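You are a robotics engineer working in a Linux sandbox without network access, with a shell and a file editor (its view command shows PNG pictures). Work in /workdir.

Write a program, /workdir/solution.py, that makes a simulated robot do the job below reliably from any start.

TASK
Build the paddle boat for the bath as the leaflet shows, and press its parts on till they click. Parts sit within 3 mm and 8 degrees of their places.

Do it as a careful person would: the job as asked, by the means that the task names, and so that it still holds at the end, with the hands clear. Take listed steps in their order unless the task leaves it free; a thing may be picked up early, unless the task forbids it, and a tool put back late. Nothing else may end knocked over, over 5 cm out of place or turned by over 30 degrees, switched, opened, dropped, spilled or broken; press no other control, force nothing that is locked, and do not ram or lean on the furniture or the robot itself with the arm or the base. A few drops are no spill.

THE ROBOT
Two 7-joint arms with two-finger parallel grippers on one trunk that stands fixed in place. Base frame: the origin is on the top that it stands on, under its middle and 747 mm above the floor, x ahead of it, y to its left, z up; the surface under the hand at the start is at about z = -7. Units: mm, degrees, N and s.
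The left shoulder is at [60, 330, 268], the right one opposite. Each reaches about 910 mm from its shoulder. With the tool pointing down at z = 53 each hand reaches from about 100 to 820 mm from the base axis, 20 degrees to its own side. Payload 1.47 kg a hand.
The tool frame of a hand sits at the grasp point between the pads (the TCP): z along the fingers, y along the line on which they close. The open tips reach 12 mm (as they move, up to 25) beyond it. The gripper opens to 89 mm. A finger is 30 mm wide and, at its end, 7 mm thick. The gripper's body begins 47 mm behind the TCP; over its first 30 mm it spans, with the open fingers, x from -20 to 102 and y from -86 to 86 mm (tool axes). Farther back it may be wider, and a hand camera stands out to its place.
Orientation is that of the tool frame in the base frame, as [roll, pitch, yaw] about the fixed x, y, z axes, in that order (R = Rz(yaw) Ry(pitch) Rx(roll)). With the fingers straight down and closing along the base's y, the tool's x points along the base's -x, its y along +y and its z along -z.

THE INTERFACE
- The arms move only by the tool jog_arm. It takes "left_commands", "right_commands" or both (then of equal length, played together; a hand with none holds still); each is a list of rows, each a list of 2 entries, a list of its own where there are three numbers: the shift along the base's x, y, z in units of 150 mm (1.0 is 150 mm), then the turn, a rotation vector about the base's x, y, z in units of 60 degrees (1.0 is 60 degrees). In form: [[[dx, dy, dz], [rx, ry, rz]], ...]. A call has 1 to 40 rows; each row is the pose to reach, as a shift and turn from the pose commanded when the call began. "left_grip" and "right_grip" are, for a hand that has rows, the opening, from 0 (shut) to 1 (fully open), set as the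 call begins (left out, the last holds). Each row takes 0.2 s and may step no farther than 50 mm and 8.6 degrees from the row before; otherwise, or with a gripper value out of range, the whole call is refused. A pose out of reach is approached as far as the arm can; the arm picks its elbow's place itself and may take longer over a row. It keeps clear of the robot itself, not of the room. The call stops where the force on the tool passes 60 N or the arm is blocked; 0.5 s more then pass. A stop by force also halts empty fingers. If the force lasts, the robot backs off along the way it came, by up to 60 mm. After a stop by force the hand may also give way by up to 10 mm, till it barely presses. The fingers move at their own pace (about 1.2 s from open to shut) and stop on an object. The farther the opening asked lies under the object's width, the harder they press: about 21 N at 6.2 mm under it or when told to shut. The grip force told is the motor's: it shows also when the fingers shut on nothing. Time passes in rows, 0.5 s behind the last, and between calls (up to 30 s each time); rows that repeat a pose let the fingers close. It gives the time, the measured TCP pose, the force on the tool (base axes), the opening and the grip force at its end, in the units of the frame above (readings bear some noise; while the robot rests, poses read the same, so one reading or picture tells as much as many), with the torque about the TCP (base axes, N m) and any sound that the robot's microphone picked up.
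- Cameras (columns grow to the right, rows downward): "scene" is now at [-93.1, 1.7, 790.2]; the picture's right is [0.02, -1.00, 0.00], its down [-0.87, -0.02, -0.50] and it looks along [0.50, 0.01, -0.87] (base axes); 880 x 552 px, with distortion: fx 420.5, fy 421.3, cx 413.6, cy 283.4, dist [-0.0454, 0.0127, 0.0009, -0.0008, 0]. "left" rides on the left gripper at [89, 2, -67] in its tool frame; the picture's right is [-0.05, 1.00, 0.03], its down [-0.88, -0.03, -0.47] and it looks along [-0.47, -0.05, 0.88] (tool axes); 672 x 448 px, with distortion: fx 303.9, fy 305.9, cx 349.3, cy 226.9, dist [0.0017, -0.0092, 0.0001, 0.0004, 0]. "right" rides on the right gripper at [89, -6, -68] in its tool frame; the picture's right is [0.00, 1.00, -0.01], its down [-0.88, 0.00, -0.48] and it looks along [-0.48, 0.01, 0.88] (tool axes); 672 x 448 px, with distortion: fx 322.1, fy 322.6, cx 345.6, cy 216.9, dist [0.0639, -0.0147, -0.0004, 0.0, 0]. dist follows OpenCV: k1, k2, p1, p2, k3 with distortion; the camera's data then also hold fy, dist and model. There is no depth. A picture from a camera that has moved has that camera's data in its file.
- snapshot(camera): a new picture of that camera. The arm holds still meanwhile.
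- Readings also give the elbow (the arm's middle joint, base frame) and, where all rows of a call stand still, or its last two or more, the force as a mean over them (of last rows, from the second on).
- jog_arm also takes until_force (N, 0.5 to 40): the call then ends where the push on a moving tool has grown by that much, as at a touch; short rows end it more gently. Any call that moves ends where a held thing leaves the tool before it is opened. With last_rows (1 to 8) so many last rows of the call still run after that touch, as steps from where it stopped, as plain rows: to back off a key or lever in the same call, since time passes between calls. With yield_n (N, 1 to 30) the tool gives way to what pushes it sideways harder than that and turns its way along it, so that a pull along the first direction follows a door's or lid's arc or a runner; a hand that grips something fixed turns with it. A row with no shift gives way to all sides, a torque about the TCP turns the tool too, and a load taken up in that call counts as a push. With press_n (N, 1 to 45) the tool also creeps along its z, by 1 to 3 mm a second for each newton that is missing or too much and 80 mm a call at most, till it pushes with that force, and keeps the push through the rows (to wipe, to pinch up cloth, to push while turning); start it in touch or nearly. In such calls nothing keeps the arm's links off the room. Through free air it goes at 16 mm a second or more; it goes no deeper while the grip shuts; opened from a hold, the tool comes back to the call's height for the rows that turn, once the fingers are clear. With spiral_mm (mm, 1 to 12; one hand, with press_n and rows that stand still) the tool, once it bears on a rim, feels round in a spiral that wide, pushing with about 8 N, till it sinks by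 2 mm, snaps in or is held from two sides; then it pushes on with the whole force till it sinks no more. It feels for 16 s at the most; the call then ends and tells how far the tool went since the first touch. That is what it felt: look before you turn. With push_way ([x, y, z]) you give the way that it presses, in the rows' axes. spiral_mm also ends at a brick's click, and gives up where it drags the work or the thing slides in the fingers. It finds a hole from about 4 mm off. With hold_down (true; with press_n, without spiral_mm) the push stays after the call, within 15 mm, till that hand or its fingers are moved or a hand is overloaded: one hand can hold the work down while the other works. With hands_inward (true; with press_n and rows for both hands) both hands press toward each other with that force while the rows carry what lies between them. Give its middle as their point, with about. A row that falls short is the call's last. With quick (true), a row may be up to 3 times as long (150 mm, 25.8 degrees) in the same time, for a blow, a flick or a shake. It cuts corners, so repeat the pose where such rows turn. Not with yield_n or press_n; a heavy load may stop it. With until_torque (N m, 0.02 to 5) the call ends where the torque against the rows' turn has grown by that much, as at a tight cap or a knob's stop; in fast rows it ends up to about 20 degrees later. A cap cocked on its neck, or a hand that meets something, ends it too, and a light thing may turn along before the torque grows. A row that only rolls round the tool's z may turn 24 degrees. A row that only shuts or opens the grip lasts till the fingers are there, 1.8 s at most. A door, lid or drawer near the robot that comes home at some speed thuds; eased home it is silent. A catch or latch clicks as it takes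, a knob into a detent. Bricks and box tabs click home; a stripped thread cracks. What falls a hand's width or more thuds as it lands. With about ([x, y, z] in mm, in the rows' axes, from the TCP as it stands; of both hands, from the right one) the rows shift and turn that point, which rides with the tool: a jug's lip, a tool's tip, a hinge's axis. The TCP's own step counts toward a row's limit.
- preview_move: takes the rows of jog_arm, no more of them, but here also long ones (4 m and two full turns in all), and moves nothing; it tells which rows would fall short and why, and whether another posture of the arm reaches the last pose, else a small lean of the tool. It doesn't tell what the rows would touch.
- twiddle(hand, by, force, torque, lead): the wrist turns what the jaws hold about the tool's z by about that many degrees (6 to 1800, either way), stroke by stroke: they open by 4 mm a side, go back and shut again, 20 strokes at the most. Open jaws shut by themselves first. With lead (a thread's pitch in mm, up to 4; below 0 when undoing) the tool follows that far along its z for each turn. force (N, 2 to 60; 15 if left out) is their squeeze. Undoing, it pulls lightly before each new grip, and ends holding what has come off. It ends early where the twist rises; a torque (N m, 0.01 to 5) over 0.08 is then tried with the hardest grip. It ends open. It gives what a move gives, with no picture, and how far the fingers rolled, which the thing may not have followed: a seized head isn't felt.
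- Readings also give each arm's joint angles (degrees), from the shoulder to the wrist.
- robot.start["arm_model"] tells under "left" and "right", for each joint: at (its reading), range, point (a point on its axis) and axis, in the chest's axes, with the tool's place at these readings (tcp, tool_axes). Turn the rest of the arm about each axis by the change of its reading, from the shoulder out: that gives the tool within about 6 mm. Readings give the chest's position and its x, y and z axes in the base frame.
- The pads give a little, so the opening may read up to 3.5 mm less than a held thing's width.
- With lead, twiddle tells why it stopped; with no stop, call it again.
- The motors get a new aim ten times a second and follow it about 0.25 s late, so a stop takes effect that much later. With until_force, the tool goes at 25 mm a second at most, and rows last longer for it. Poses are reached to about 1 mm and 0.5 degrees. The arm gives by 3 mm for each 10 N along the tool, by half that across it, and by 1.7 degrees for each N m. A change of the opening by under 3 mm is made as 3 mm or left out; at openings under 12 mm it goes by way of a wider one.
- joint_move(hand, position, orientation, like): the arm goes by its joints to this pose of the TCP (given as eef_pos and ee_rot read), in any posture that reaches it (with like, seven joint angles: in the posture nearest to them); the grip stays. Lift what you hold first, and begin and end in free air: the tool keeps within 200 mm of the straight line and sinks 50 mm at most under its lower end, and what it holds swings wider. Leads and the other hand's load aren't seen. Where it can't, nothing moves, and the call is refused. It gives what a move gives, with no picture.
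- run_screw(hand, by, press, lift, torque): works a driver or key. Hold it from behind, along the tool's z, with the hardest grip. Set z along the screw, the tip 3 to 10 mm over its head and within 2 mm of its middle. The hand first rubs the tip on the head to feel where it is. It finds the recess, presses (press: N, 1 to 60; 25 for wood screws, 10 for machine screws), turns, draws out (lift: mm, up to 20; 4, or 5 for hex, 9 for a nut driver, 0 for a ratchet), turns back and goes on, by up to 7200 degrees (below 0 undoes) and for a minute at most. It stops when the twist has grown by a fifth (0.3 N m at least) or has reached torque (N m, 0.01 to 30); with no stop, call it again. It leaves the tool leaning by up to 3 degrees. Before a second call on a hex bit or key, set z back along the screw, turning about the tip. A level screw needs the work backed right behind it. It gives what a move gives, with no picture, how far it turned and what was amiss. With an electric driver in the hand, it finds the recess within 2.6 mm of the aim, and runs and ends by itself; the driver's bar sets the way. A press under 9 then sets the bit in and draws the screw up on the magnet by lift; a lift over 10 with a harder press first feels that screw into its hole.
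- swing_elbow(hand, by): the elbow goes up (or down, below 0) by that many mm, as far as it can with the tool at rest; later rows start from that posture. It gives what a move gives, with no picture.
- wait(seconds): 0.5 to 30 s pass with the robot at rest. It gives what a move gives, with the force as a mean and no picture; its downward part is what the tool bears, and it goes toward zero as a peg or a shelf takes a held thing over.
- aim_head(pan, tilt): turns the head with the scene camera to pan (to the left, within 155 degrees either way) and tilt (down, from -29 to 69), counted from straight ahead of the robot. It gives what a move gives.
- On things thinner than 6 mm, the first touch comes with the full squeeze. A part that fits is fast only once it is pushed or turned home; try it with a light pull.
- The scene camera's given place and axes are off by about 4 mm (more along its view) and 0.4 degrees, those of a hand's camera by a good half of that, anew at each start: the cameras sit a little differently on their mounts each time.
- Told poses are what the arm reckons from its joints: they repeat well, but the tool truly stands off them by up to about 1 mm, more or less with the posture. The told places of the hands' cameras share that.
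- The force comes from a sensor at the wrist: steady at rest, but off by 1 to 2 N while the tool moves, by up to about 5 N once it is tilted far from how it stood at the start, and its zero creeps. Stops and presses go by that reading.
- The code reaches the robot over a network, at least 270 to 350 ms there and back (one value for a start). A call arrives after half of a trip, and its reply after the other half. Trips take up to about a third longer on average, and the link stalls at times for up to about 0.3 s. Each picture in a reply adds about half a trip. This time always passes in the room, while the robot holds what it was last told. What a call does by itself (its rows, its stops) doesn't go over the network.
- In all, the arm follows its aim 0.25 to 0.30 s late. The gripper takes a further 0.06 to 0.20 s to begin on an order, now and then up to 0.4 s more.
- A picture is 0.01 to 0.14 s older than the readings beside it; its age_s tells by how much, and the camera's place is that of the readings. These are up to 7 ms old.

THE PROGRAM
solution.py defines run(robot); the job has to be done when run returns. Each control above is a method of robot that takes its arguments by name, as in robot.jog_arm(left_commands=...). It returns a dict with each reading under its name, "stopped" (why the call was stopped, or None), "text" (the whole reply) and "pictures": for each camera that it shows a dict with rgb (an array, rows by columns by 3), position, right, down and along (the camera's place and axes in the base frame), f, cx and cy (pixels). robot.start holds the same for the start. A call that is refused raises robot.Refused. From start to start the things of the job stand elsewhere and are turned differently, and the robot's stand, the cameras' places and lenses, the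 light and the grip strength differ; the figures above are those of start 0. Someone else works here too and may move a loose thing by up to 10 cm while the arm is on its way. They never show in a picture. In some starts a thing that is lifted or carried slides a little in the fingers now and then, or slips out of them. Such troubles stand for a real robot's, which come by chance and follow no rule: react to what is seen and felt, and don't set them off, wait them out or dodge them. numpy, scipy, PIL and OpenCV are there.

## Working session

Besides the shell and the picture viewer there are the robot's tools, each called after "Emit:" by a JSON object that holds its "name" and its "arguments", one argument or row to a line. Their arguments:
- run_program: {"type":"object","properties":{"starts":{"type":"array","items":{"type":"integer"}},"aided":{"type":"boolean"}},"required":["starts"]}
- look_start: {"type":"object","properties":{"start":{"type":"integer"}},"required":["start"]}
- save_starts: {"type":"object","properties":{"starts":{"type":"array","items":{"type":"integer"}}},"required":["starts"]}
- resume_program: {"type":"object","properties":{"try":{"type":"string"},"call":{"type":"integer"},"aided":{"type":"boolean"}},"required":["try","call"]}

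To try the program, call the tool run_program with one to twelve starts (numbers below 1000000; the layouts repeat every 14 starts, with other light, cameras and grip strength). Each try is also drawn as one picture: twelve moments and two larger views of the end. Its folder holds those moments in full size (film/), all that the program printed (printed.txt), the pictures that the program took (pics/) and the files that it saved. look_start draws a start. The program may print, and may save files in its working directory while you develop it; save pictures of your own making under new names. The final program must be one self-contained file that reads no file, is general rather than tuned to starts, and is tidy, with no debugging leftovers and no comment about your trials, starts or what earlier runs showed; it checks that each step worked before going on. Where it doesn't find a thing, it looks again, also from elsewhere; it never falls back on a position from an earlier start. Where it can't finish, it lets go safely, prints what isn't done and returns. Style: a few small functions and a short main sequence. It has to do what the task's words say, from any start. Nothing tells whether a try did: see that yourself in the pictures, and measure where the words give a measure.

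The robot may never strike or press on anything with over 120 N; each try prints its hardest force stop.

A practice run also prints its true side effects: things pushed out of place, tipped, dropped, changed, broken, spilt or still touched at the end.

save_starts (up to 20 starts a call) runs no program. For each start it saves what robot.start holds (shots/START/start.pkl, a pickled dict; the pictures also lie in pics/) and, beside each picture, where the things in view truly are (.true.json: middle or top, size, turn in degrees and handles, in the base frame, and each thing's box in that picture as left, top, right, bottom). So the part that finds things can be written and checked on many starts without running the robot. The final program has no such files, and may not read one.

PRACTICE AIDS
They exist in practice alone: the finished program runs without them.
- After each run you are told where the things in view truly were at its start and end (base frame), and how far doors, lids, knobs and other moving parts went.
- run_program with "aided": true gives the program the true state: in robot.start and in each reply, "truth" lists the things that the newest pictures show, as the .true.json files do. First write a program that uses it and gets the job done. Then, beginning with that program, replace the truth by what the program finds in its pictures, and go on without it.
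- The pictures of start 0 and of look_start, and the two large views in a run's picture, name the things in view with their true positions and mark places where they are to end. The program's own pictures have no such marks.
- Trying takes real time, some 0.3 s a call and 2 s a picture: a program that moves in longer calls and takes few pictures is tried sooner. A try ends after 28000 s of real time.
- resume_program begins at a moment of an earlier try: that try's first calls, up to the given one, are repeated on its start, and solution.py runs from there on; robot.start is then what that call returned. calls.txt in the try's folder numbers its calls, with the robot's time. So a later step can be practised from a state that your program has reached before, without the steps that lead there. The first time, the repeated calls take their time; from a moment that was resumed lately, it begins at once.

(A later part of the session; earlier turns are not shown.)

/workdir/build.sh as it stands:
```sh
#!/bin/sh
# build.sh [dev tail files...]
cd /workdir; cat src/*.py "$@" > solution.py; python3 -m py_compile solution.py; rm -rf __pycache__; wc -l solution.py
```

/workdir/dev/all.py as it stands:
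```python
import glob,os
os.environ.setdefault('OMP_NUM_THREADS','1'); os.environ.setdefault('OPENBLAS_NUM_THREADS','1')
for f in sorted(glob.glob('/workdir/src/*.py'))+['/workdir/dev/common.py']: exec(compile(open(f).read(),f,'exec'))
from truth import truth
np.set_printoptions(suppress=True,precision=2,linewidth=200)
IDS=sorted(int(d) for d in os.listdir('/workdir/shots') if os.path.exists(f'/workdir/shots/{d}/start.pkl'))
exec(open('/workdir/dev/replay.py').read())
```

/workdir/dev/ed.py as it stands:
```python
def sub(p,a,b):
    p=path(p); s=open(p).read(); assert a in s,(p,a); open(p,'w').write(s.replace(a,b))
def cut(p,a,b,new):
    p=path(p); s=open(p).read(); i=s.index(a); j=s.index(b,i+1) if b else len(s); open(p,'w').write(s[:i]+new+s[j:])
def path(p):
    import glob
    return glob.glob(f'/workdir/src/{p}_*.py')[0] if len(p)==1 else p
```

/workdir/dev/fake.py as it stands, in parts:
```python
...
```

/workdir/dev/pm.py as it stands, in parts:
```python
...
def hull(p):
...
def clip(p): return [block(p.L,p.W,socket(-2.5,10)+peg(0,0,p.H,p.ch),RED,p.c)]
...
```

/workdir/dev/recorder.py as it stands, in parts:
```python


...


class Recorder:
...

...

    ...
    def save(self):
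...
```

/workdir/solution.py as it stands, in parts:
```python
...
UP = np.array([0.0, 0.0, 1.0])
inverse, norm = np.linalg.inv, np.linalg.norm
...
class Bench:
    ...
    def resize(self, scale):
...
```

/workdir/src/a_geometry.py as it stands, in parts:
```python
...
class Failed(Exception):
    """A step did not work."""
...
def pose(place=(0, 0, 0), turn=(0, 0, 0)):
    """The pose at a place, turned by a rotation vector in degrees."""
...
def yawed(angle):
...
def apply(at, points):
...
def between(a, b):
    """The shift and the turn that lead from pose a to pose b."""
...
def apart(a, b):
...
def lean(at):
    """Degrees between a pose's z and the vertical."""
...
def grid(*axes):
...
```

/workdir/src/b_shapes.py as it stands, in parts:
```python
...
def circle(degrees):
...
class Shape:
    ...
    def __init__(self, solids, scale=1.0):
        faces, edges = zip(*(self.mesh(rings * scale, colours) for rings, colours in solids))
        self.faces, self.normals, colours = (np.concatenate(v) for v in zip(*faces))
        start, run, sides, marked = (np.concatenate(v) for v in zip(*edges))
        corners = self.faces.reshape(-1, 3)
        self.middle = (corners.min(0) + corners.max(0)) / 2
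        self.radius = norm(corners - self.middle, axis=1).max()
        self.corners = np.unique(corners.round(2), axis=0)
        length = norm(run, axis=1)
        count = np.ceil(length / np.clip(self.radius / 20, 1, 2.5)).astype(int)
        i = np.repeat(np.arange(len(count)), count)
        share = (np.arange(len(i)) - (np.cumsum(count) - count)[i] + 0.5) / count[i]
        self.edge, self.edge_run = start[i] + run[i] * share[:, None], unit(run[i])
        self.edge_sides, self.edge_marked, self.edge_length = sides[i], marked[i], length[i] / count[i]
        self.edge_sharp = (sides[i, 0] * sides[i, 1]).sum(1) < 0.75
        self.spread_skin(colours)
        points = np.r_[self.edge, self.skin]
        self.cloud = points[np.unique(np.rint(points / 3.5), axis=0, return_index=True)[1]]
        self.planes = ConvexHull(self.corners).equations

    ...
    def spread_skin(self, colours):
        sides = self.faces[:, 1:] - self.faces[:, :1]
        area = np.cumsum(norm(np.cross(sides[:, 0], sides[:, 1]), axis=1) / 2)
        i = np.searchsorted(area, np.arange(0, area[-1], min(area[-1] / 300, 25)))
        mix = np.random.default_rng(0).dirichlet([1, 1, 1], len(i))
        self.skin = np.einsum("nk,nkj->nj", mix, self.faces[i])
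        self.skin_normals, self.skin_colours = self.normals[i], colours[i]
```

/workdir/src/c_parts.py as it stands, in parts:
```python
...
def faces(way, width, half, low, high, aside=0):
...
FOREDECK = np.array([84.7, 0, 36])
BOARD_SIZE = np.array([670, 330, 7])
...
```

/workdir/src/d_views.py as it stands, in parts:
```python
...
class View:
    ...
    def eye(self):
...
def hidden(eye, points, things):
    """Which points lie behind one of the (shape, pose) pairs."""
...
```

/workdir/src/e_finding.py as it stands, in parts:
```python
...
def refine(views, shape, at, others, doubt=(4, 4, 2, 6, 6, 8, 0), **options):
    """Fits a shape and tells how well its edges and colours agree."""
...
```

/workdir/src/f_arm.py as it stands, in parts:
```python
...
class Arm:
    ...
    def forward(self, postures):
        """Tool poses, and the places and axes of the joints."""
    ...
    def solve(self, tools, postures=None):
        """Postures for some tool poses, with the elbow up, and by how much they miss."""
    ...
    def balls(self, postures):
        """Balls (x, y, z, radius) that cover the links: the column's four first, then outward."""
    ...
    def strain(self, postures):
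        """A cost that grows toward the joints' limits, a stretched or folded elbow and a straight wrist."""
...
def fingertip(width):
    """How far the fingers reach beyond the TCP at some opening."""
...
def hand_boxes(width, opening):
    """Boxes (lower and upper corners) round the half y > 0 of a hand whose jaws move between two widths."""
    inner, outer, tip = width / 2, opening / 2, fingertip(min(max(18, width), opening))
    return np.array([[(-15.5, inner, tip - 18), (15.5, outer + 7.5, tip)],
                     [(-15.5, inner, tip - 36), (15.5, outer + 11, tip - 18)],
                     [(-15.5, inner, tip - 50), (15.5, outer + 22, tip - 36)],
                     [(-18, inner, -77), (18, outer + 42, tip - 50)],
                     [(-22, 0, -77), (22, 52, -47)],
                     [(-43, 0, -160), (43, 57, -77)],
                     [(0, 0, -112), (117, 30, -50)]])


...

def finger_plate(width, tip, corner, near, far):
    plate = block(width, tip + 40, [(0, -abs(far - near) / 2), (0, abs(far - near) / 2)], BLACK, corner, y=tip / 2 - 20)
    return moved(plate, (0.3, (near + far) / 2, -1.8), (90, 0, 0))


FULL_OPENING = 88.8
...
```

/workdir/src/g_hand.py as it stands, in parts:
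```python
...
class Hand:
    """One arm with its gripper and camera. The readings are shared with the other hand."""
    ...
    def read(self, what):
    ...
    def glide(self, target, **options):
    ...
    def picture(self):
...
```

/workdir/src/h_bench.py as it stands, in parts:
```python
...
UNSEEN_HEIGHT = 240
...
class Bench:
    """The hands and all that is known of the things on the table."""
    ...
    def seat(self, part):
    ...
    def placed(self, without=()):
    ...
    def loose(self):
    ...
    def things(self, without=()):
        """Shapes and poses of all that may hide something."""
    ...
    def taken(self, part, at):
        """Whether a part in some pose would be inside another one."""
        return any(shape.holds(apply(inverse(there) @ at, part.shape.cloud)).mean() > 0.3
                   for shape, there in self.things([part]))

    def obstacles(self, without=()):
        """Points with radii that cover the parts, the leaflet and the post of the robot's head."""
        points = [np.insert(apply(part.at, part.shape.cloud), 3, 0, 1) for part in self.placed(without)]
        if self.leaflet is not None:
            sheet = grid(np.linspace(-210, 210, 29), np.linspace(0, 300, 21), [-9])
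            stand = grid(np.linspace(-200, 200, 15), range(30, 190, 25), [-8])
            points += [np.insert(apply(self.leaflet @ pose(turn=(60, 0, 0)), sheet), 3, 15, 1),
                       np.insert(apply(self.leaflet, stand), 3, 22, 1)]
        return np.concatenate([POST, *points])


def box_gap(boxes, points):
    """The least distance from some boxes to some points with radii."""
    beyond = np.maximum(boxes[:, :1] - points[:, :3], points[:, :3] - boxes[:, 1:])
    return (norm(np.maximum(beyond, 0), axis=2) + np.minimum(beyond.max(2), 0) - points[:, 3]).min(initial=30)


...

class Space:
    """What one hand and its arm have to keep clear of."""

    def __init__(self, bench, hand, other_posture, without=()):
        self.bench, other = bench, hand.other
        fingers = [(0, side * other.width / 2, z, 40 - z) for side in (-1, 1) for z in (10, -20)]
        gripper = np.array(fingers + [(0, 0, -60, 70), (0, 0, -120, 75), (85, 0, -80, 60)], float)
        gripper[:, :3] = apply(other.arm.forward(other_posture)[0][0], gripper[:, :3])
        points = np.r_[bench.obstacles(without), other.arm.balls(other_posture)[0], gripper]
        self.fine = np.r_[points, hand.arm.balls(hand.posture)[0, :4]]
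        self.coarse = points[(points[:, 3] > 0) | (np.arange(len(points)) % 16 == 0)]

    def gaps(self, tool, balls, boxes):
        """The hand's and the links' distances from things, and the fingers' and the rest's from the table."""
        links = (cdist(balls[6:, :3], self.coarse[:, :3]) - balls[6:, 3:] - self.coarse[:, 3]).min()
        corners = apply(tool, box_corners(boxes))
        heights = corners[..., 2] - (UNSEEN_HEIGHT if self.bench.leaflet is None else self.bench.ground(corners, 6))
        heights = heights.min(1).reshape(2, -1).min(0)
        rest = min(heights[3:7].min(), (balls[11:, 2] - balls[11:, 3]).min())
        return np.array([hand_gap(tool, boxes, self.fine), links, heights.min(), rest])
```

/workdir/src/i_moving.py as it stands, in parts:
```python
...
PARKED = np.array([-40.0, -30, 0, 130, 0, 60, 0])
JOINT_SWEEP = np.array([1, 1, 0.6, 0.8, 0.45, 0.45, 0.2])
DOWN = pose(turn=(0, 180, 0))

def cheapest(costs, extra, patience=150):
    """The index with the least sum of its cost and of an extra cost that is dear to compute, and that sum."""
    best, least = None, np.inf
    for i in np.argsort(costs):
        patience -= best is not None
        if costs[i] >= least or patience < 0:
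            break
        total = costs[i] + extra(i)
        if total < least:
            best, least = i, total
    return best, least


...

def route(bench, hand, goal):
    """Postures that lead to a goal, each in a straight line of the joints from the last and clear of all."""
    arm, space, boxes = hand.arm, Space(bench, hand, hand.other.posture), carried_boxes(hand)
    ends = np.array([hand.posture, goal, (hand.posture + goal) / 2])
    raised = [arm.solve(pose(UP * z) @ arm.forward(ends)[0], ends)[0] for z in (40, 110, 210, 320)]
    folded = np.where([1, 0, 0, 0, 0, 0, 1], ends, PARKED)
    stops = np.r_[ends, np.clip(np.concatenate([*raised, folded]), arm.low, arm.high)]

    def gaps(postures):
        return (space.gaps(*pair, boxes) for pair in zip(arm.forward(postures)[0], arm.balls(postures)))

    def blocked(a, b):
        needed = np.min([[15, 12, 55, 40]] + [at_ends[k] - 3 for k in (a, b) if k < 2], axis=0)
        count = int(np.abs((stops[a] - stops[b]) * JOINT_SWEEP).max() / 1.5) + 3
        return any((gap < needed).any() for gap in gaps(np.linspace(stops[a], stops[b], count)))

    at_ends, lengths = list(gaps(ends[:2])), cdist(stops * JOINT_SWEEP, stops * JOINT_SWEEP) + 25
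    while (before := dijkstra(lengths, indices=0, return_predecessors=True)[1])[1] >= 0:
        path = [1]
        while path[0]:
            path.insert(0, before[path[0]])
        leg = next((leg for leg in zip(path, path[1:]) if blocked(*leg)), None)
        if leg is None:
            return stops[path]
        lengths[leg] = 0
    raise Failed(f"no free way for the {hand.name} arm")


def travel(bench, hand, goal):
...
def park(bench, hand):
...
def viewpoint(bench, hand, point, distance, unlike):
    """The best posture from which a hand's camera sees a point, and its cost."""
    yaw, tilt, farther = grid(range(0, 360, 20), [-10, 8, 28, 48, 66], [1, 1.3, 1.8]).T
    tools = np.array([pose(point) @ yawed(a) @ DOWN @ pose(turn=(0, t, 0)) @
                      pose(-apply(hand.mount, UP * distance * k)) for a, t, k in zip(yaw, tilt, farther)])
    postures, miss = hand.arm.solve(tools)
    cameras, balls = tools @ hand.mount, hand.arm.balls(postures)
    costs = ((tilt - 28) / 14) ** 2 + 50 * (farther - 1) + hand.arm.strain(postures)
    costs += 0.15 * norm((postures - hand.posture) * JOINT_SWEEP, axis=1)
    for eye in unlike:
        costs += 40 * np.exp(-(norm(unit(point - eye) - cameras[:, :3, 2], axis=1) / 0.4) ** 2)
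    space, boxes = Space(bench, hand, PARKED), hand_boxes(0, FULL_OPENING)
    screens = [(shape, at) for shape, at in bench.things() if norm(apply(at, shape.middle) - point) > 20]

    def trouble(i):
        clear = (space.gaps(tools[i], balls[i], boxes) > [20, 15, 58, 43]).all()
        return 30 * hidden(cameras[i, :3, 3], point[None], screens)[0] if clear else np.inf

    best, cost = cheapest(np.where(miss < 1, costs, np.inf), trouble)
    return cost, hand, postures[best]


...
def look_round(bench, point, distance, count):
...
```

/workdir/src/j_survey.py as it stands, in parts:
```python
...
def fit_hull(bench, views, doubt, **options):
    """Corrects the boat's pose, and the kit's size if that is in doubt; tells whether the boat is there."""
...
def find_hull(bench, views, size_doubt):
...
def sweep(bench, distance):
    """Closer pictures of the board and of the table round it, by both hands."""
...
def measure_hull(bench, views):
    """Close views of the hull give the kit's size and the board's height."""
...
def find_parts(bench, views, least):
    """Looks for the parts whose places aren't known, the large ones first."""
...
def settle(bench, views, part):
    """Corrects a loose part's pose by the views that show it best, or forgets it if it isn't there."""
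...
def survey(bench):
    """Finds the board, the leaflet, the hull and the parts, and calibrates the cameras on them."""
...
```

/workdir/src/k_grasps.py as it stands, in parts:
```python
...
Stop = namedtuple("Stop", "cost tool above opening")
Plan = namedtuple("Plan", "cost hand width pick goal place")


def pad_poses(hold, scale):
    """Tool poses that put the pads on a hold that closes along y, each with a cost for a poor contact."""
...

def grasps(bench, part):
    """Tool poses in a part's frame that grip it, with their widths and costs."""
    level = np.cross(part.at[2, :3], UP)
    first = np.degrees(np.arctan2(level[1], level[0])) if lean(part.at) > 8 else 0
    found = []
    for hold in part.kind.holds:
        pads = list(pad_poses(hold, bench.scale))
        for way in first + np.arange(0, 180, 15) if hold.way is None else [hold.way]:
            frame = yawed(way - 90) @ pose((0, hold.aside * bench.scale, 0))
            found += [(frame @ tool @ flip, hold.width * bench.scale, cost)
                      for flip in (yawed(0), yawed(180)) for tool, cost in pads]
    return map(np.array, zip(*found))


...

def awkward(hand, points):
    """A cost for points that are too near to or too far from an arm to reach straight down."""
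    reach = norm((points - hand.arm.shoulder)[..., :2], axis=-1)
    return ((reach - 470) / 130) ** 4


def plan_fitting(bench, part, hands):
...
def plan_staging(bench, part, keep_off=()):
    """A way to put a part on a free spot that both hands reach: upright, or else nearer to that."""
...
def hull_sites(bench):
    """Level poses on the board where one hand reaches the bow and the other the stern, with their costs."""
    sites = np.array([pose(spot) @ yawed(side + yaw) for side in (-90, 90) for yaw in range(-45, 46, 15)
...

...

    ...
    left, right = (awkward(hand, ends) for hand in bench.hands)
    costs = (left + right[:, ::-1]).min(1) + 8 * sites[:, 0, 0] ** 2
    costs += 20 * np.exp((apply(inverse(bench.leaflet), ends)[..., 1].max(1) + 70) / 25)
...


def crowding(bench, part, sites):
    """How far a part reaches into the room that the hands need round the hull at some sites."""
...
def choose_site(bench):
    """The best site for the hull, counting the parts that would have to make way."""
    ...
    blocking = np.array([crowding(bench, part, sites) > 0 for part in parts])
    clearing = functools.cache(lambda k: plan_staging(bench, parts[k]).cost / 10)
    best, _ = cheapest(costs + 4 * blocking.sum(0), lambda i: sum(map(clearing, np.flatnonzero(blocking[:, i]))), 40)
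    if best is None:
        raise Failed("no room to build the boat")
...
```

```bash
cd /workdir && python3 - <<'E'
exec(open('dev/ed.py').read())
cut('b','        points = np.r_[self.edge, self.skin]','        self.planes','')
cut('b','        i = np.searchsorted(area',None,'''        i = np.searchsorted(area, np.arange(0, area[-1], 0.5))
        mix = np.random.default_rng(0).dirichlet([1, 1, 1], len(i))
        self.dust = np.einsum("nk,nkj->nj", mix, self.faces[i])
        some = slice(None, None, min(len(i) // 300, 50))
        self.skin, self.skin_normals, self.skin_colours = self.dust[some], self.normals[i[some]], colours[i[some]]
''')
sub('h','part.shape.cloud)).mean()','part.shape.skin)).mean()')
sub('h','part.shape.cloud), 3, 0, 1)','part.shape.skin[::16]), 3, 0, 1)')
sub('f','''[(0, 0, -112), (117, 30, -50)]])''','''[(0, 0, -112), (108, 30, -52)]])''')
sub('f','''def finger_plate''','''def box_points(boxes):
    """Points all over some boxes and their mirror images, closer together on small ones."""
    points = []
    for low, high in boxes:
        counts = np.ceil((high - low) / np.clip((high - low).max() / 6, 4, 12)).astype(int) + 1
        shares = grid(*(np.linspace(0, 1, count) for count in counts))
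        points.append(low + shares[(shares[:, 0] % 1 == 0) | (shares[:, 2] == 1)] * (high - low))
    return np.concatenate(points + [half * [1, -1, 1] for half in points])


def finger_plate''')
cut('h','def box_gap',None,'''class Space:
    """What one arm has to keep clear of: for its hand, maps of heights that are widened by some margins."""

    CORNER, SIZE, MARGINS = np.array([-300, -1000]), (1400, 2000), (0, 1, 2, 3, 5, 12)

    def __init__(self, bench, hand, other_posture, without=()):
        self.arm, other = hand.arm, hand.other
        self.floor = UNSEEN_HEIGHT + 40 if bench.leaflet is None else 50
        fingers = [(0, side * other.width / 2, z, 40 - z) for side in (-1, 1) for z in (10, -20)]
        gripper = np.array(fingers + [(0, 0, -60, 70), (0, 0, -120, 75), (85, 0, -80, 60)], float)
        gripper[:, :3] = apply(other.arm.forward(other_posture)[0][0], gripper[:, :3])
        self.balls = np.r_[bench.obstacles(without), other.arm.balls(other_posture)[0], gripper]
        heights = self.height_map(bench, np.r_[self.balls, self.arm.balls(hand.posture)[0, :4]], without)
        self.maps = [cv2.dilate(heights, cv2.getStructuringElement(cv2.MORPH_ELLIPSE, (2 * margin + 1,) * 2))
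                     for margin in self.MARGINS]

    def cells(self, x, y):
        return tuple(np.int32(np.clip(v - low + 0.5, 0, size - 1)) for v, low, size in
                     zip((x, y), np.float32(self.CORNER), self.SIZE))

    def height_map(self, bench, balls, without):
        heights = np.zeros(self.SIZE, np.float32)
        if bench.board is not None:
            corners = apply(bench.board, (BOARD_SIZE / 2 + 3) * [(1, 1, 0), (1, -1, 0), (-1, -1, 0), (-1, 1, 0)])
            heights += bench.board[2, 3] - BOARD_SIZE[2]
            cv2.fillConvexPoly(heights, np.c_[self.cells(*corners.T[:2])[::-1]], bench.board[2, 3])
        for x, y, z, radius in sorted(balls[balls[:, 3] > 0], key=lambda ball: ball[2] + ball[3]):
            cv2.circle(heights, self.cells(x, y)[::-1], int(radius), z + radius, -1)
        for part in bench.placed(without):
            x, y, z = np.float32(apply(part.at, part.shape.dust)).T
            np.maximum.at(heights, self.cells(x, y), z)
        return heights

    def hand_gaps(self, tools, points, levels=slice(None)):
        """For each tool pose, how high some points of the hand stay above each of some maps."""
        gaps, points = [], np.float32(np.insert(points, 3, 1, 1).T)
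        for some in np.array_split(np.float32(tools), len(tools) // 200 + 1):
            rows, columns = self.cells(some[:, 0] @ points, some[:, 1] @ points)
            cells, z = rows * self.SIZE[1] + columns, some[:, 2] @ points
            gaps.append([(z - heights.take(cells)).min(1) for heights in self.maps[levels]])
        return np.hstack(gaps).T

    def link_gaps(self, postures):
        """For each posture, how far the links stay from things and from the table."""
        return np.array([min((cdist(links[:, :3], self.balls[:, :3]) - links[:, 3:] - self.balls[:, 3]).min(),
                             (links[:, 2] - links[:, 3]).min()) for links in self.arm.balls(postures)[:, 6:]])

    def leeway(self, postures, points):
        """By how much the hand and the links exceed the distances that they keep on their way."""
        tools = self.arm.forward(postures)[0]
        return np.c_[self.hand_gaps(tools, points, slice(-1, None)) - 15, self.link_gaps(postures) - 12,
                     (tools[:, 2, :3] @ points.T).min(1) + tools[:, 2, 3] - self.floor]
''')
cut('i','def cheapest','def route','''def cheapest(costs, extra, batch):
    """The index with about the least sum of its cost and of an extra cost that is dear to compute, and that sum."""
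    best, least, order = 0, np.inf, np.argsort(costs)
    for k, start in enumerate(range(0, len(order), batch)):
        some = order[start:start + batch]
        some = some[costs[some] < least * 0.98 ** k]
        if not len(some):
            break
        totals = costs[some] + extra(some)
        if totals.min() < least:
            best, least = some[totals.argmin()], totals.min()
    return best, least


''')
cut('i','def route','    while (before','''def route(bench, hand, goal):
    """Postures that lead to a goal, each in a straight line of the joints from the last and clear of all."""
    arm, space = hand.arm, Space(bench, hand, hand.other.posture)
    points = box_points(hand_boxes(hand.width, hand.width))
    if hand.held:
        points = np.r_[points, apply(inverse(hand.grasp), hand.held.shape.skin)]
    ends = np.array([hand.posture, goal, (hand.posture + goal) / 2])
    raised = [arm.solve(pose(UP * z) @ arm.forward(ends)[0], ends)[0] for z in (40, 110, 210, 320)]
    folded = np.where([1, 0, 0, 0, 0, 0, 1], ends, PARKED)
    stops = np.r_[ends, np.clip(np.concatenate([*raised, folded]), arm.low, arm.high)]

    def blocked(a, b):
        needed = np.min([[0, 0, 0]] + [at_ends[k] - 3 for k in (a, b) if k < 2], axis=0)
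        count = int(np.abs((stops[a] - stops[b]) * JOINT_SWEEP).max()) + 3
        return (space.leeway(np.linspace(stops[a], stops[b], count), points) < needed).any()

    at_ends, lengths = space.leeway(ends[:2], points), cdist(stops * JOINT_SWEEP, stops * JOINT_SWEEP) + 25
''')
sub('h','''np.c_[self.hand_gaps(tools, points, slice(-1, None)) - 15,''','''np.c_[self.hand_gaps(tools, points, slice(1, None, 2)) - 15,''')
cut('i','    space, boxes = Space(bench, hand, PARKED)','    return cost, hand','''    clear = (Space(bench, hand, PARKED).leeway(postures, box_points(hand_boxes(0, FULL_OPENING))) > 4).all(1)
    screens = [(shape, at) for shape, at in bench.things() if norm(apply(at, shape.middle) - point) > 20]
    best, cost = cheapest(np.where((miss < 1) & clear, costs, np.inf),
                          lambda some: [30 * hidden(eye, point[None], screens)[0] for eye in cameras[some, :3, 3]], 8)
''')
sub('i','cameras, balls = tools @ hand.mount, hand.arm.balls(postures)','cameras = tools @ hand.mount')
cut('k','def grasps','def awkward','''def grasps(bench, part, hold):
    """Tool poses in a part's frame that grip it from above or aslant, with their costs."""
    level = np.cross(part.at[2, :3], UP)
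    first = np.degrees(np.arctan2(level[1], level[0])) if lean(part.at) > 8 else 0
    pads, costs = map(np.array, zip(*pad_poses(hold, bench.scale)))
    grips = np.concatenate([yawed(way - 90) @ pose((0, hold.aside * bench.scale, 0)) @ pads @ yawed(flip)
                            for way in (first + np.arange(0, 180, 15) if hold.way is None else [hold.way])
                            for flip in (0, 180)])
    tools = part.at @ grips
    costs = np.resize(costs, len(grips)) + (lean(-tools) / 25) ** 2 + bench.restless * bench.random.random(len(grips))
    keep = (lean(-tools) < 76) & (np.abs(tools[:, 2, 1]) < 0.45)
    return grips[keep], costs[keep]


def visits(space, tools, width):
    """What it costs to come straight down to each of some tool poses, the postures above, and the openings."""
    openings, costs = np.minimum([width + 7, width + 16], FULL_OPENING), np.full((len(tools), 2), np.inf)
    hands = [box_points(hand_boxes(width, opening)) for opening in openings]
    free = np.flatnonzero(space.hand_gaps(tools, hands[0], slice(1))[:, 0] > -0.5)
    for k, points in enumerate(hands):
        gaps = np.maximum(space.hand_gaps(tools[free], points), 0)
        costs[free, k] = np.exp(-gaps / 1.3) @ [20, 20, 10, 5, 3, 3] + 5 * (k == 0)
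    above = np.zeros((len(tools), 7))
    if len(free):
        below, miss = space.arm.solve(tools[free])
        above[free], miss_above = space.arm.solve(pose(UP * HOVER) @ tools[free], below)
        room, reached = np.zeros(len(free)), np.maximum(miss, miss_above) < 1
        room[reached] = space.link_gaps(below[reached])
        costs[free] += np.where(room > 5, space.arm.strain(below) + 60 * np.exp(-room / 8), np.inf)[:, None]
    return Stop(costs.min(1), tools, above, openings[costs.argmin(1)])


def plan_with(bench, hand, part, hold, goals, goal_costs, upright):
    """The best way to take a part by some hold to one of some poses, with the tool about so many degrees upright."""
    space, width = Space(bench, hand, PARKED, [part]), hold.width * bench.scale
    grips, costs = grasps(bench, part, hold)
    picks = visits(space, part.at @ grips, width)
    slant = np.degrees(np.arccos(np.clip(-grips[:, :3, 2] @ goals[:, 2, :3].T, -1, 1)))
    pairs = (costs + picks.cost)[:, None] + goal_costs + (slant / upright) ** 2
    pairs[slant > min(5.2 * upright, 76)] = np.inf
    best, cost = cheapest(pairs.ravel(), lambda some: visits(
        space, goals[some % len(goals)] @ grips[some // len(goals)], width).cost, 1000)
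    if cost == np.inf:
        return NO_PLAN
    i, k = divmod(best, len(goals))
    place = visits(space, goals[k] @ grips[[i]], width)
    return Plan(cost, hand, width, Stop(*(v[i] for v in picks)), goals[k], Stop(*(v[0] for v in place)))


def best_plan(bench, part, goals, goal_costs, upright, hands=None):
    return min((plan_with(bench, hand, part, hold, np.array(goals), np.array(goal_costs), upright)
                for hand in hands or bench.hands for hold in part.kind.holds), key=lambda plan: plan.cost)


''')
sub('k','goal place")\n','goal place")\nNO_PLAN = Plan(np.inf, *[None] * 5)\n')
sub('k','''    best, _ = cheapest(costs + 4 * blocking.sum(0), lambda i: sum(map(clearing, np.flatnonzero(blocking[:, i]))), 40)
    if best is None:''','''    best, cost = cheapest(costs + 5 * blocking.sum(0),
                          lambda some: [sum(map(clearing, np.flatnonzero(blocking[:, i]))) for i in some], 5)
    if cost == np.inf:''')
sub('k','plan_staging(bench, parts[k]).cost / 10','plan_staging(bench, parts[k]).cost / 20')
E
timeout 550 python3 dev/t24.py 0 & timeout 550 python3 -m cProfile -s tottime dev/t24.py 13 | head -20; wait
```

```text
         1561949 function calls (1542601 primitive calls) in 2.503 seconds

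   Ordered by: internal time

   ncalls  tottime  percall  cumtime  percall filename:lineno(function)
       30    0.486    0.016    0.486    0.016 {dilate}
      269    0.104    0.000    0.193    0.001 f_arm.py:18(forward)
        2    0.088    0.044    0.088    0.044 {cvtColor}
    20077    0.081    0.000    0.081    0.000 {Rodrigues}
    36788    0.075    0.000    0.075    0.000 {method 'reduce' of 'numpy.ufunc' objects}
       34    0.072    0.002    0.114    0.003 b_shapes.py:93(spread_skin)
     1430    0.062    0.000    0.062    0.000 {built-in method scipy.spatial._distance_pybind.cdist_euclidean}
     3604    0.050    0.000    0.187    0.000 k_grasps.py:11(pad_poses)
      508    0.047    0.000    0.047    0.000 {built-in method marshal.loads}
      233    0.046    0.000    0.046    0.000 {method 'take' of 'numpy.ndarray' objects}
     2630    0.041    0.000    0.144    0.000 a_geometry.py:53(between)
       76    0.041    0.001    0.041    0.001 {method 'at' of 'numpy.ufunc' objects}
    98/95    0.040    0.000    0.043    0.000 {built-in method _imp.create_dynamic}
    20077    0.040    0.000    0.164    0.000 a_geometry.py:37(pose)
     2579    0.035    0.000    0.104    0.000 numeric.py:1556(cross)Traceback (most recent call last):
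  File "/workdir/dev/t24.py", line 21, in <module>
    t0=time.time(); out.append(do(b,b.hull,best_plan(b,b.hull,[site],[0],25),'',t0)); b.hull.at=site
                               ~~^^^^^^^^^^^^^^^^^^^^^^^^^^^^^^^^^^^^^^^^^^^^^^^^^^
  File "/workdir/dev/t24.py", line 11, in do
    h=plan.hand; park(b,h.other); travel(b,h,plan.pick.above); h.jog(opening=plan.width); h.held,h.grasp=p,inverse(p.at)@plan.pick.tool; p.at=None; travel(b,h,plan.place.above)
                                  ~~~~~~^^^^^^^^^^^^^^^^^^^^^
  File "/workdir/src/i_moving.py", line 55, in travel
    for start, stop in itertools.pairwise(route(bench, hand, goal)):
                                          ~~~~~^^^^^^^^^^^^^^^^^^^
  File "/workdir/src/i_moving.py", line 45, in route
    leg = next((leg for leg in zip(path, path[1:]) if blocked(*leg)), None)
  File "/workdir/src/i_moving.py", line 45, in <genexpr>
    leg = next((leg for leg in zip(path, path[1:]) if blocked(*leg)), None)
                                                      ~~~~~~~^^^^^^
  File "/workdir/src/i_moving.py", line 36, in blocked
    needed = np.min([[0, 0, 0]] + [at_ends[k] - 3 for k in (a, b) if k < 2], axis=0)
    return _wrapreduction(a, np.minimum, 'min', axis, None, out,
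                          keepdims=keepdims, initial=initial, where=where)
    return ufunc.reduce(obj, axis, dtype, out, **passkwargs)
           ~~~~~~~~~~~~^^^^^^^^^^^^^^^^^^^^^^^^^^^^^^^^^^^^^
ValueError: setting an array element with a sequence. The requested array has an inhomogeneous shape after 1 dimensions. The detected shape was (3,) + inhomogeneous part.
```

```bash
cd /workdir && python3 - <<'E'
exec(open('dev/ed.py').read())
sub('i','needed = np.min([[0, 0, 0]] + [at_ends[k] - 3 for k in (a, b) if k < 2], axis=0)','needed = (at_ends[[k for k in (a, b) if k < 2]] - 3).min(0, initial=0)')
E
timeout 550 python3 dev/t24.py 0 1 & timeout 550 python3 -m cProfile -s tottime dev/t24.py 13 | head -16; wait
```

```text
== 0 site [509.  34.] 120 0s; hull r5(0,0) 0/0; ballas r11(0,3) 1/0; cabin r5(0,0) 1/0; wheel ~[inf] NONE; wheel  NONE; clip r47(12,5) 18/20; clip~[inf] r14(1,1) 10/10; clip r22(0,8) 0/0; vent~ l41(4,5) 13/70; vent l13(0,3) 0/0; vent ~ NONE; vent ~ NONE; vent ~ NONE; stack~ r33(4,6) 20/70; stack l5(0,0) 0/0; wheelh l34(7,1) 16/20; ring r25(6,3) 0/0; crown r13(1,3) 0/0; roof l34(14,1) 9/10; duck~ l90(51,10) 29/70; duck r11(0,3) 0/0; mast~ l74(35,7) 25/70; mast l5(0,0) 0/0; flag~ l137(12,6) 1/1; flag~ l128(6,6) 1/1; flag~ l128(6,6) 1/1 39
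== 13 site [289. 348.] -105 1s; vent~ l89(30,23) 13/70; hull l18(7,1) 40/40; ballas l22(2,5) 10/10; cabin l25(8,9) 10/10; wheel l13(2,3) 20/0; clip l22(1,5) 1/0; clip~[inf] l95(69,0) 32/30; clip l27(2,10) 10/10; vent l15(1,7) 0/0; vent~ l121(1,1) 2/2; vent~ r32(5,3) 28/60; vent l21(0,8) 10/10; stack~ l38(5,6) 29/60; stack l10(0,2) 10/10; wheelh l17(0,8) 12/10; ring l36(7,13) 1/0; crown l47(17,3) 19/20; roof l23(1,7) 10/10; duck~ l54(20,5) 58/40; duck r16(1,5) 10/10; mast~ l24(1,3) 33/70; mast r6(0,0) 0/0; flag~ l134(9,7) 2/2; flag~ l72(41,3) 71/20; flag r10(0,3) 0/0 50
         19168689 function calls (19051150 primitive calls) in 50.729 seconds

   Ordered by: internal time

   ncalls  tottime  percall  cumtime  percall filename:lineno(function)
      762   12.224    0.016   12.224    0.016 {dilate}
    10797    6.688    0.001   10.658    0.001 f_arm.py:18(forward)
   104385    4.549    0.000    4.549    0.000 {built-in method scipy.spatial._distance_pybind.cdist_euclidean}
    13630    2.484    0.000    2.484    0.000 {method 'take' of 'numpy.ndarray' objects}
      364    2.005    0.006    7.866    0.022 h_bench.py:135(link_gaps)
      671    1.640    0.002   15.745    0.023 f_arm.py:43(solve)
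   635728    1.582    0.000    1.582    0.000 {method 'reduce' of 'numpy.ufunc' objects}
    94313    1.500    0.000    4.175    0.000 numeric.py:1556(cross)
     9218    1.303    0.000    1.414    0.000 _linalg.py:382(solve)
     1937    1.022    0.001    1.022    0.001 {method 'at' of 'numpy.ufunc' objects}
== 1 site [319. 334.] -105 1s; crown~ l19(2,1) 1/0; hull l9(2,2) 20/20; ballas l20(3,3) 10/10; cabin l11(0,7) 1/0; wheel l9(0,1) 0/0; clip l21(0,5) 1/0; clip l29(3,9) 3/0; vent~ r29(5,0) 46/40; vent l13(0,5) 0/0; vent~ r54(20,3) 8/70; vent l20(1,6) 10/10; stack~ l35(5,3) 40/50; stack l9(0,3) 0/0; wheelh l11(0,5) 12/0; ring l37(14,7) 0/0; crown l15(1,5) 0/0; roof l18(2,5) 3/0; duck~ l39(4,5) 68/30; duck r16(2,4) 10/10; mast~ l92(63,2) 35/60; mast r5(0,0) 0/0; flag~ l173(43,11) 2/2; flag~ r85(54,4) 72/20; flag r10(0,2) 0/0 47
```

```bash
cd /workdir && python3 - <<'E'
exec(open('dev/ed.py').read())
sub('k','return ((reach - 470) / 130) ** 4','return (np.maximum(330 - reach, 0) / 20) ** 2 + (np.maximum(reach - 570, 0) / 30) ** 2')
sub('k','costs = (left + right[:, ::-1]).min(1) + 8','costs = (left + right[:, ::-1]).min(1) + 0.2 * (left + right).sum(1) + 8')
E
cat > src/l_skills.py <<'E'


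# ---------------------------------------------------------------- keeping track

def follow_boat(bench, views, **options):
    """Corrects the boat's pose by some views; if it isn't there, finds it again and gives up the step."""
    if fit_hull(bench, views, (4, 4, 0, 0, 0, 3, 0), spans=(12, 8, 5, 3, 2, 2), **options):
        return
    find_hull(bench, look_round(bench, bench.hull.middle, 360, 2), 0)
    fit_hull(bench, look_round(bench, bench.hull.middle, 230, 3), (4, 4, 3, 3, 3, 3, 0), spans=(9, 6, 4, 3, 2, 2))
    raise Failed("the boat has moved")


def locate(bench, part):
    """Looks at a loose part and its neighbours from two sides, and searches for any that have gone."""
    for attempt in range(4):
        if part.at is None:
            find_parts(bench, sweep(bench, 240 + 40 * attempt), 0.48)
            continue
        place, known = part.middle, len(bench.placed())
        views = look_round(bench, place, 200, 2)
        for other in bench.loose():
            if norm(other.middle - place) < 110:
                settle(bench, views, other)
        seen = part.at is not None
        if len(bench.placed()) < known:
            find_parts(bench, views + look_round(bench, place, 330, 2), 0.5)
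        if seen:
            return
    raise Failed(f"the {part.name} is not to be found")


def follow_held(hand, view):
    """Corrects by a view how the held part sits in the fingers."""
    at = view.tool @ inverse(hand.grasp)
    match = refine([view], hand.held.shape, at, [], (1.5, 0.5, 0.7, 1, 4, 1, 0), frame=view.tool,
                   spans=(12, 8, 5, 3, 2, 2))
    if match.share < 0.35:
        raise Failed(f"the {hand.held.name} has slid in the fingers")
    hand.grasp = inverse(match.at) @ view.tool


# ---------------------------------------------------------------- handling

def lower(hand, tool, **options):
    """A guarded move down to a tool pose."""
    hand.glide(tool, step=5, until_force=6, **options)
    if apart(hand.tool, tool)[0] > 3.5:
        raise Failed("something is in the way")


def check_grip(hand, width):
    if abs(hand.width - width) > 4:
        raise Failed("the fingers don't hold the part")


def take(bench, part, plan):
    hand, grip = plan.hand, inverse(part.at) @ plan.pick.tool
    park(bench, hand.other)
    travel(bench, hand, plan.pick.above)
    match = refine([hand.picture()], part.shape, part.at, bench.things([part]), (1, 1, 0, 0, 0, 0, 0))
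    if match.share < 0.35:
        raise Failed(f"the {part.name} has moved")
    hand.jog(opening=plan.pick.opening)
    lower(hand, match.at @ grip)
    slip, twist = between(np.eye(4), inverse(match.at @ grip) @ hand.tool)
    hand.jog(opening=0)
    check_grip(hand, plan.width)
    hand.held, hand.grasp, part.at = part, grip @ pose(slip * [1, 0, 1], twist * [0, 1, 0]), None
    hand.jog(UP * HOVER)
    travel(bench, hand, plan.place.above)
    check_grip(hand, plan.width)


def let_go(hand, opening):
    """Opens the fingers, notes where the part was left, and draws the hand up."""
    if hand.held:
        hand.held.at, hand.held = hand.tool @ inverse(hand.grasp), None
    hand.jog(opening=opening)
    hand.jog(UP * HOVER)
    hand.jog(opening=FULL_OPENING)


def carry(bench, part, plan):
    """Takes a part to another place on the board."""
    if plan.cost == np.inf:
        raise Failed(f"no way to take the {part.name}")
    take(bench, part, plan)
    follow_held(plan.hand, plan.hand.picture())
    lower(plan.hand, pose(UP * -0.5) @ plan.goal @ plan.hand.grasp)
    let_go(plan.hand, plan.place.opening)


def press(hand, most):
    """Pushes down harder and harder, against the arm's drift, till a click or a force; gives the way back."""
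    start, rest, total = hand.tool, hand.force, np.zeros((2, 3))
    for count in range(16):
        push = hand.force - rest
        if hand.clicked or push[2] > most:
            break
        shift, turn = between(hand.tool, start)
        needed = total + [shift + 0.15 * push, turn]
        move = needed * (count + 1) / max(count, 1) - total
        move[0, 2] = -2
        total += move
        if hand.jog(*move):
            return 0 * total
    return between(pose(start[:3, 3] + total[0], total[1]) @ pose(-start[:3, 3]) @ start, hand.tool)


NUDGES = [(0, 0), (1.3, 0), (-1.3, 0), (0, 1.3), (0, -1.3), (2.6, 0), (-2.6, 0)]


def slide_on(hand, tool, step):
    """Feels for the place at which the held part slides down onto its seat."""
    for nudge in NUDGES:
        aim = pose(tool[:3, :2] @ nudge * [1, 1, 0]) @ tool
        hand.glide(pose(UP * (step.travel + 3)) @ aim, step=5)
        hand.glide(aim, step=1.5, until_force=4)
        if hand.clicked or hand.tool[2, 3] - tool[2, 3] < 4.5:
            return
        hand.jog(UP * (tool[2, 3] + step.travel + 2 - hand.tool[2, 3]))
    raise Failed(f"the {step.name} doesn't slide on")


def hold_bow(bench, hand):
    """Leans shut fingers on the foredeck, so that a push on the stern doesn't tip the boat."""
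    deck = bench.hull.at @ pose(FOREDECK * bench.scale + UP * (fingertip(0) + 3))
    ways = visits(Space(bench, hand, hand.other.posture), np.array([deck @ yawed(a) @ DOWN for a in (90, 270)]), 0)
    stop = min(map(Stop._make, zip(*ways)), key=lambda way: way.cost)
    if stop.cost == np.inf:
        raise Failed("no way to hold the bow")
    travel(bench, hand, stop.above)
    hand.jog(opening=0)
    lower(hand, stop.tool)
    hand.jog(UP * -7, step=1.5, until_force=3)
    hand.clicked = False
    press(hand, 18)


def take_aim(bench, hand, goal):
    """The tool pose that puts the held part at a goal, given from its seat, as a new picture shows them."""
    part, view = hand.held, hand.picture()
    follow_held(hand, view)
    part.at = view.tool @ inverse(hand.grasp)
    try:
        follow_boat(bench, [view], focus=apply(inverse(bench.hull.at), bench.seat(part)[:3, 3]))
    finally:
        part.at = None
    return bench.seat(part) @ goal @ hand.grasp


def fit_on(bench, part, plan):
    """Takes a part to its seat and presses it home."""
    hand, goal = plan.hand, inverse(bench.seat(part)) @ plan.goal
    take(bench, part, plan)
    tool = take_aim(bench, hand, goal)
    if part.name == "clip":
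        hold_bow(bench, hand.other)
    lower(hand, pose(UP * (part.step.travel + 10)) @ tool)
    hand.clicked = False
    slide_on(hand, take_aim(bench, hand, goal), part.step)
    if not part.step.drop:
        hand.jog(*press(hand, 47))
    let_go(hand, plan.place.opening)
    if part.name == "clip":
        let_go(hand.other, 0)
    part.at, part.mounted = bench.seat(part) @ pose(UP * -part.step.drop) @ goal, True


def place_hull(bench):
    """Clears a site that suits both hands and puts the hull there."""
    site = choose_site(bench)
    room = apply(site, grid(range(-150, 151, 20), range(-70, 71, 20), [0]))
    for part in bench.loose():
        if crowding(bench, part, site) > 0:
            locate(bench, part)
            carry(bench, part, plan_staging(bench, part, [room]))
    carry(bench, bench.hull, best_plan(bench, bench.hull, [site], [0], 25))
    measure_hull(bench, look_round(bench, bench.hull.middle, 215, 3))


def mount(bench, part):
    """Stands a part up within reach, if need be, and fits it."""
    hands = [bench.hands[int(bench.hull.at[1, 0] > 0)]] if part.name == "clip" else bench.hands
    room = apply(bench.hull.at, grid(range(-150, 151, 20), range(-70, 71, 20), [0]))
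    for moves in range(4):
        locate(bench, part)
        plan = plan_fitting(bench, part, hands) if lean(part.at) < 50 else NO_PLAN
        if plan.cost < (150 if moves else 45):
            return fit_on(bench, part, plan)
        carry(bench, part, plan_staging(bench, part, [room]))
    raise Failed(f"the {part.name} can't be stood up")
E
cat > dev/trace.py <<'E'


import sys, traceback
np.set_printoptions(suppress=True, precision=1, linewidth=200)
TRACE = open('trace.txt', 'w'); REC = []
NAMES={'boat hull':'hull','ballast block':'ballast','paddle wheel':'wheel','life ring':'ring','boat cabin':'cabin','axle clip':'clip','deck vent':'vent','wheelhouse':'wheelhouse','smokestack':'stack','wheelhouse roof':'roof','smokestack crown':'crown','duck captain':'duck','boat mast':'mast','boat flag':'flag'}
def note(*a):
    print(len(REC[0].log), *a, file=TRACE, flush=True)
def after(name, tell):
    f = globals()[name]
    def g(*a, **k):
        r = f(*a, **k); tell(r, *a, **k); return r
    globals()[name] = g
def before(name, tell):
    f = globals()[name]
    def g(*a, **k):
        tell(*a, **k); return f(*a, **k)
    globals()[name] = g
def off(name, shape, at):
    T = next((r.get('truth', []) for n, a, r in REC[0].log[::-1] if n == 'snapshot'), [])
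    c = apply(at, shape.middle * [name != 'duck', 1, 1]); ts = [t for t in T if NAMES.get(t['name']) == name and 'centre' in t]
    if not ts: return ''
    t = min(ts, key=lambda t: norm(c - t['centre'])); return f"err {c - t['centre']} lean {lean(at):.0f}/{t.get('tilt')}"
def told_refine(r, views, shape, at, *a, **k):
    who = sys._getframe(2).f_code.co_name
    if who in ('take', 'follow_held', 'fit_hull', 'settle', 'seated'):
        name = next((p.name for p in BENCH[0].parts if p.shape is shape), '?')
        d, t = between(at, r.at @ np.diag([1 / norm(r.at[:3, 0])] * 3 + [1]))
        if who == 'follow_held': d, t = d @ views[0].tool[:3, :3], t @ views[0].tool[:3, :3]
        if who != 'settle' or r.share < 0.55 or norm(d) > 1.5: note('  ', who, name, f'{r.share:.2f}', d, t, off(name, shape, r.at))
after('refine', told_refine)
def told_take(b, p, plan):
    note('TAKE', p.name, plan.hand.name, f'cost {plan.cost:.0f} ({plan.pick.cost:.0f},{plan.place.cost:.0f}) lean {lean(-plan.pick.tool):.0f}/{lean(-plan.place.tool):.0f} w {plan.width:.1f}', p.middle, f'L{lean(p.at):.0f} ->', plan.goal[:3, 3], f'L{lean(plan.goal):.0f}', 't', plan.hand.readings['t'])
before('take', told_take)
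before('check_grip', lambda h, *a: note('   width', h.width))
before('slide_on', lambda h, tool, step: note('   aim', tool[:3, 3]))
_jog = Hand.jog
def jog(s, shift=(0, 0, 0), turn=(0, 0, 0), **k):
    r = _jog(s, shift, turn, **k); who = [f.name for f in traceback.extract_stack()[-4:]]
    heard = REC[0].log[-1][2].get('heard')
    if r or heard or 'press' in who or ('slide_on' in who and 'until_force' in k): note('     jog', s.name[0], np.array(shift), np.array(turn), '->', s.tool[:3, 3], 'F', s.force, s.width, heard or '', (r or '')[:40])
    return r
Hand.jog = jog
BENCH = []
_init = Bench.__init__
def init(s, robot):
    _init(s, robot); BENCH[:] = [s]
Bench.__init__ = init
def fail_init(s, text):
    note('FAILED', text, [f.name for f in traceback.extract_stack()[-4:-1]]); Exception.__init__(s, text)
Failed.__init__ = fail_init
STATES = {}
def checkpoint(b, tag):
    note('CHECKPOINT', tag)
    STATES[len(REC[0].log)] = copy.deepcopy((b.scale, b.board, b.leaflet, [(p.at, p.mounted) for p in b.parts], [(h.told_mount, h.mount, h.tint) for h in b.hands]))
    pickle.dump(STATES, open('states.pkl', 'wb')); REC[0].save()
before('mount', lambda b, p: checkpoint(b, p.name))
before('place_hull', lambda b: checkpoint(b, 'hull'))
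E
cat > dev/tail_all.py <<'E'


def run(robot):
    robot = Recorder(robot); REC[:] = [robot]
    try:
        bench = Bench(robot)
        survey(bench)
        print('missing', [p.name for p in bench.parts if p.at is None])
        place_hull(bench)
        for part in bench.parts[1:]:
            mount(bench, part)
    except Failed as e:
        print('failed', e)
    finally:
        robot.save()
E
./build.sh dev/recorder.py dev/trace.py dev/tail_all.py
```

```text
1632 solution.py
```

Emit:
{"name": "run_program", "arguments": {
  "starts": [2,1],
  "aided": true
}}

```text
start 2: the program ran to its end; ended at 665 s after 325 calls; force stops 0; side effects: boat vent1 is still touched; picture: runs/011_start2/film.png
truly, at the start (base frame, mm): boat hull middle [530.0, -60.0, 27.0], turned 1.0 degrees; ballast block middle [467.0, 23.0, 20.0], turned 111.0 degrees; paddle wheel middle [756.0, -44.0, 31.0], turned -1.0 degrees; life ring middle [362.0, -120.0, 11.0], turned -79.0 degrees; boat cabin middle [330.0, 20.0, 24.0], turned -59.0 degrees; axle clip middle [835.0, -64.0, 12.0], turned -88.0 degrees; axle clip middle [716.0, -128.0, 12.0], turned 166.0 degrees; deck vent middle [661.0, 106.0, 15.0], turned 103.0 degrees; deck vent middle [820.0, 83.0, 15.0], turned -48.0 degrees; wheelhouse middle [219.0, 101.0, 20.0], turned 48.0 degrees; smokestack middle [257.0, 0.0, 16.0], turned 128.0 degrees; wheelhouse roof middle [247.0, -124.0, 12.0], turned 174.0 degrees; smokestack crown middle [404.0, -142.0, 12.0], turned -6.0 degrees; duck captain middle [561.0, -197.0, 10.0], turned 74.0 degrees; boat mast middle [600.0, 11.0, 13.0], turned 122.0 degrees; boat flag middle [685.0, 36.0, 12.0], turned -76.0 degrees
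truly, at the end (base frame, mm): boat hull middle [471.0, 0.0, 27.0], turned 105.0 degrees; paddle wheel middle [500.0, -101.0, 37.0], turned 106.0 degrees; life ring middle [362.0, -120.0, 11.0], turned -79.0 degrees; axle clip middle [468.0, -109.0, 50.0], turned 105.0 degrees; deck vent middle [466.0, -60.0, 55.0], turned -20.0 degrees; deck vent middle [305.0, 70.0, 95.0], turned -58.0 degrees; wheelhouse middle [219.0, 101.0, 20.0], turned 48.0 degrees; smokestack middle [257.0, 0.0, 16.0], turned 128.0 degrees; wheelhouse roof middle [247.0, -124.0, 12.0], turned 174.0 degrees; smokestack crown middle [404.0, -142.0, 12.0], turned -6.0 degrees; duck captain middle [561.0, -197.0, 10.0], turned 74.0 degrees; boat mast middle [600.0, 11.0, 13.0], turned 122.0 degrees; boat flag middle [685.0, 36.0, 12.0], turned -76.0 degrees; bath boat board middle [529.0, 14.0, 2.0], turned 1.0 degrees; tap repair board middle [122.0, 19.0, -198.0], turned -90.0 degrees; boat leaflet middle [525.0, 395.0, 128.0], turned -9.0 degrees
missing []
failed the vent has slid in the fingers

start 1: the program ran to its end; ended at 255 s after 113 calls; force stops 0; side effects: boat vent0 is still touched; picture: runs/011_start1/film.png
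truly, at the start (base frame, mm): boat hull middle [283.0, 321.0, 31.0], turned -153.0 degrees; ballast block middle [239.0, 519.0, 16.0], turned -85.0 degrees; paddle wheel middle [506.0, 96.0, 35.0], turned 64.0 degrees; life ring middle [476.0, 353.0, 12.0], turned 19.0 degrees; boat cabin middle [499.0, 465.0, 27.0], turned -165.0 degrees; axle clip middle [396.0, 168.0, 14.0], turned -100.0 degrees; axle clip middle [353.0, 55.0, 14.0], turned -97.0 degrees; deck vent middle [357.0, 141.0, 17.0], turned 47.0 degrees; deck vent middle [202.0, 100.0, 14.0], turned -162.0 degrees; wheelhouse middle [597.0, 613.0, 20.0], turned 166.0 degrees; smokestack middle [373.0, 608.0, 19.0], turned -139.0 degrees; wheelhouse roof middle [259.0, 593.0, 7.0], turned -14.0 degrees; smokestack crown middle [341.0, 462.0, 14.0], turned -66.0 degrees; duck captain middle [430.0, 27.0, 19.0], turned -94.0 degrees; boat mast middle [528.0, 182.0, 15.0], turned -149.0 degrees; boat flag middle [440.0, -55.0, 14.0], turned 104.0 degrees
truly, at the end (base frame, mm): boat hull middle [283.0, 321.0, 31.0], turned -153.0 degrees; ballast block middle [239.0, 519.0, 16.0], turned -85.0 degrees; paddle wheel middle [506.0, 96.0, 35.0], turned 64.0 degrees; life ring middle [476.0, 353.0, 12.0], turned 19.0 degrees; boat cabin middle [499.0, 465.0, 27.0], turned -165.0 degrees; axle clip middle [502.0, 241.0, 14.0], turned -180.0 degrees; axle clip middle [496.0, 12.0, 14.0], turned -120.0 degrees; deck vent middle [435.0, 287.0, 98.0], turned 0.0 degrees; deck vent middle [202.0, 100.0, 14.0], turned -162.0 degrees; wheelhouse roof middle [259.0, 593.0, 7.0], turned -14.0 degrees; smokestack crown middle [341.0, 462.0, 14.0], turned -66.0 degrees; duck captain middle [430.0, 27.0, 19.0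], turned -94.0 degrees; boat mast middle [528.0, 182.0, 15.0], turned -149.0 degrees; boat flag middle [440.0, -55.0, 14.0], turned 104.0 degrees; bath boat board middle [421.0, 290.0, 3.0], turned -102.0 degrees; boat leaflet middle [695.0, 242.0, 126.0], turned -101.0 degrees
missing []
failed the vent has slid in the fingers
```

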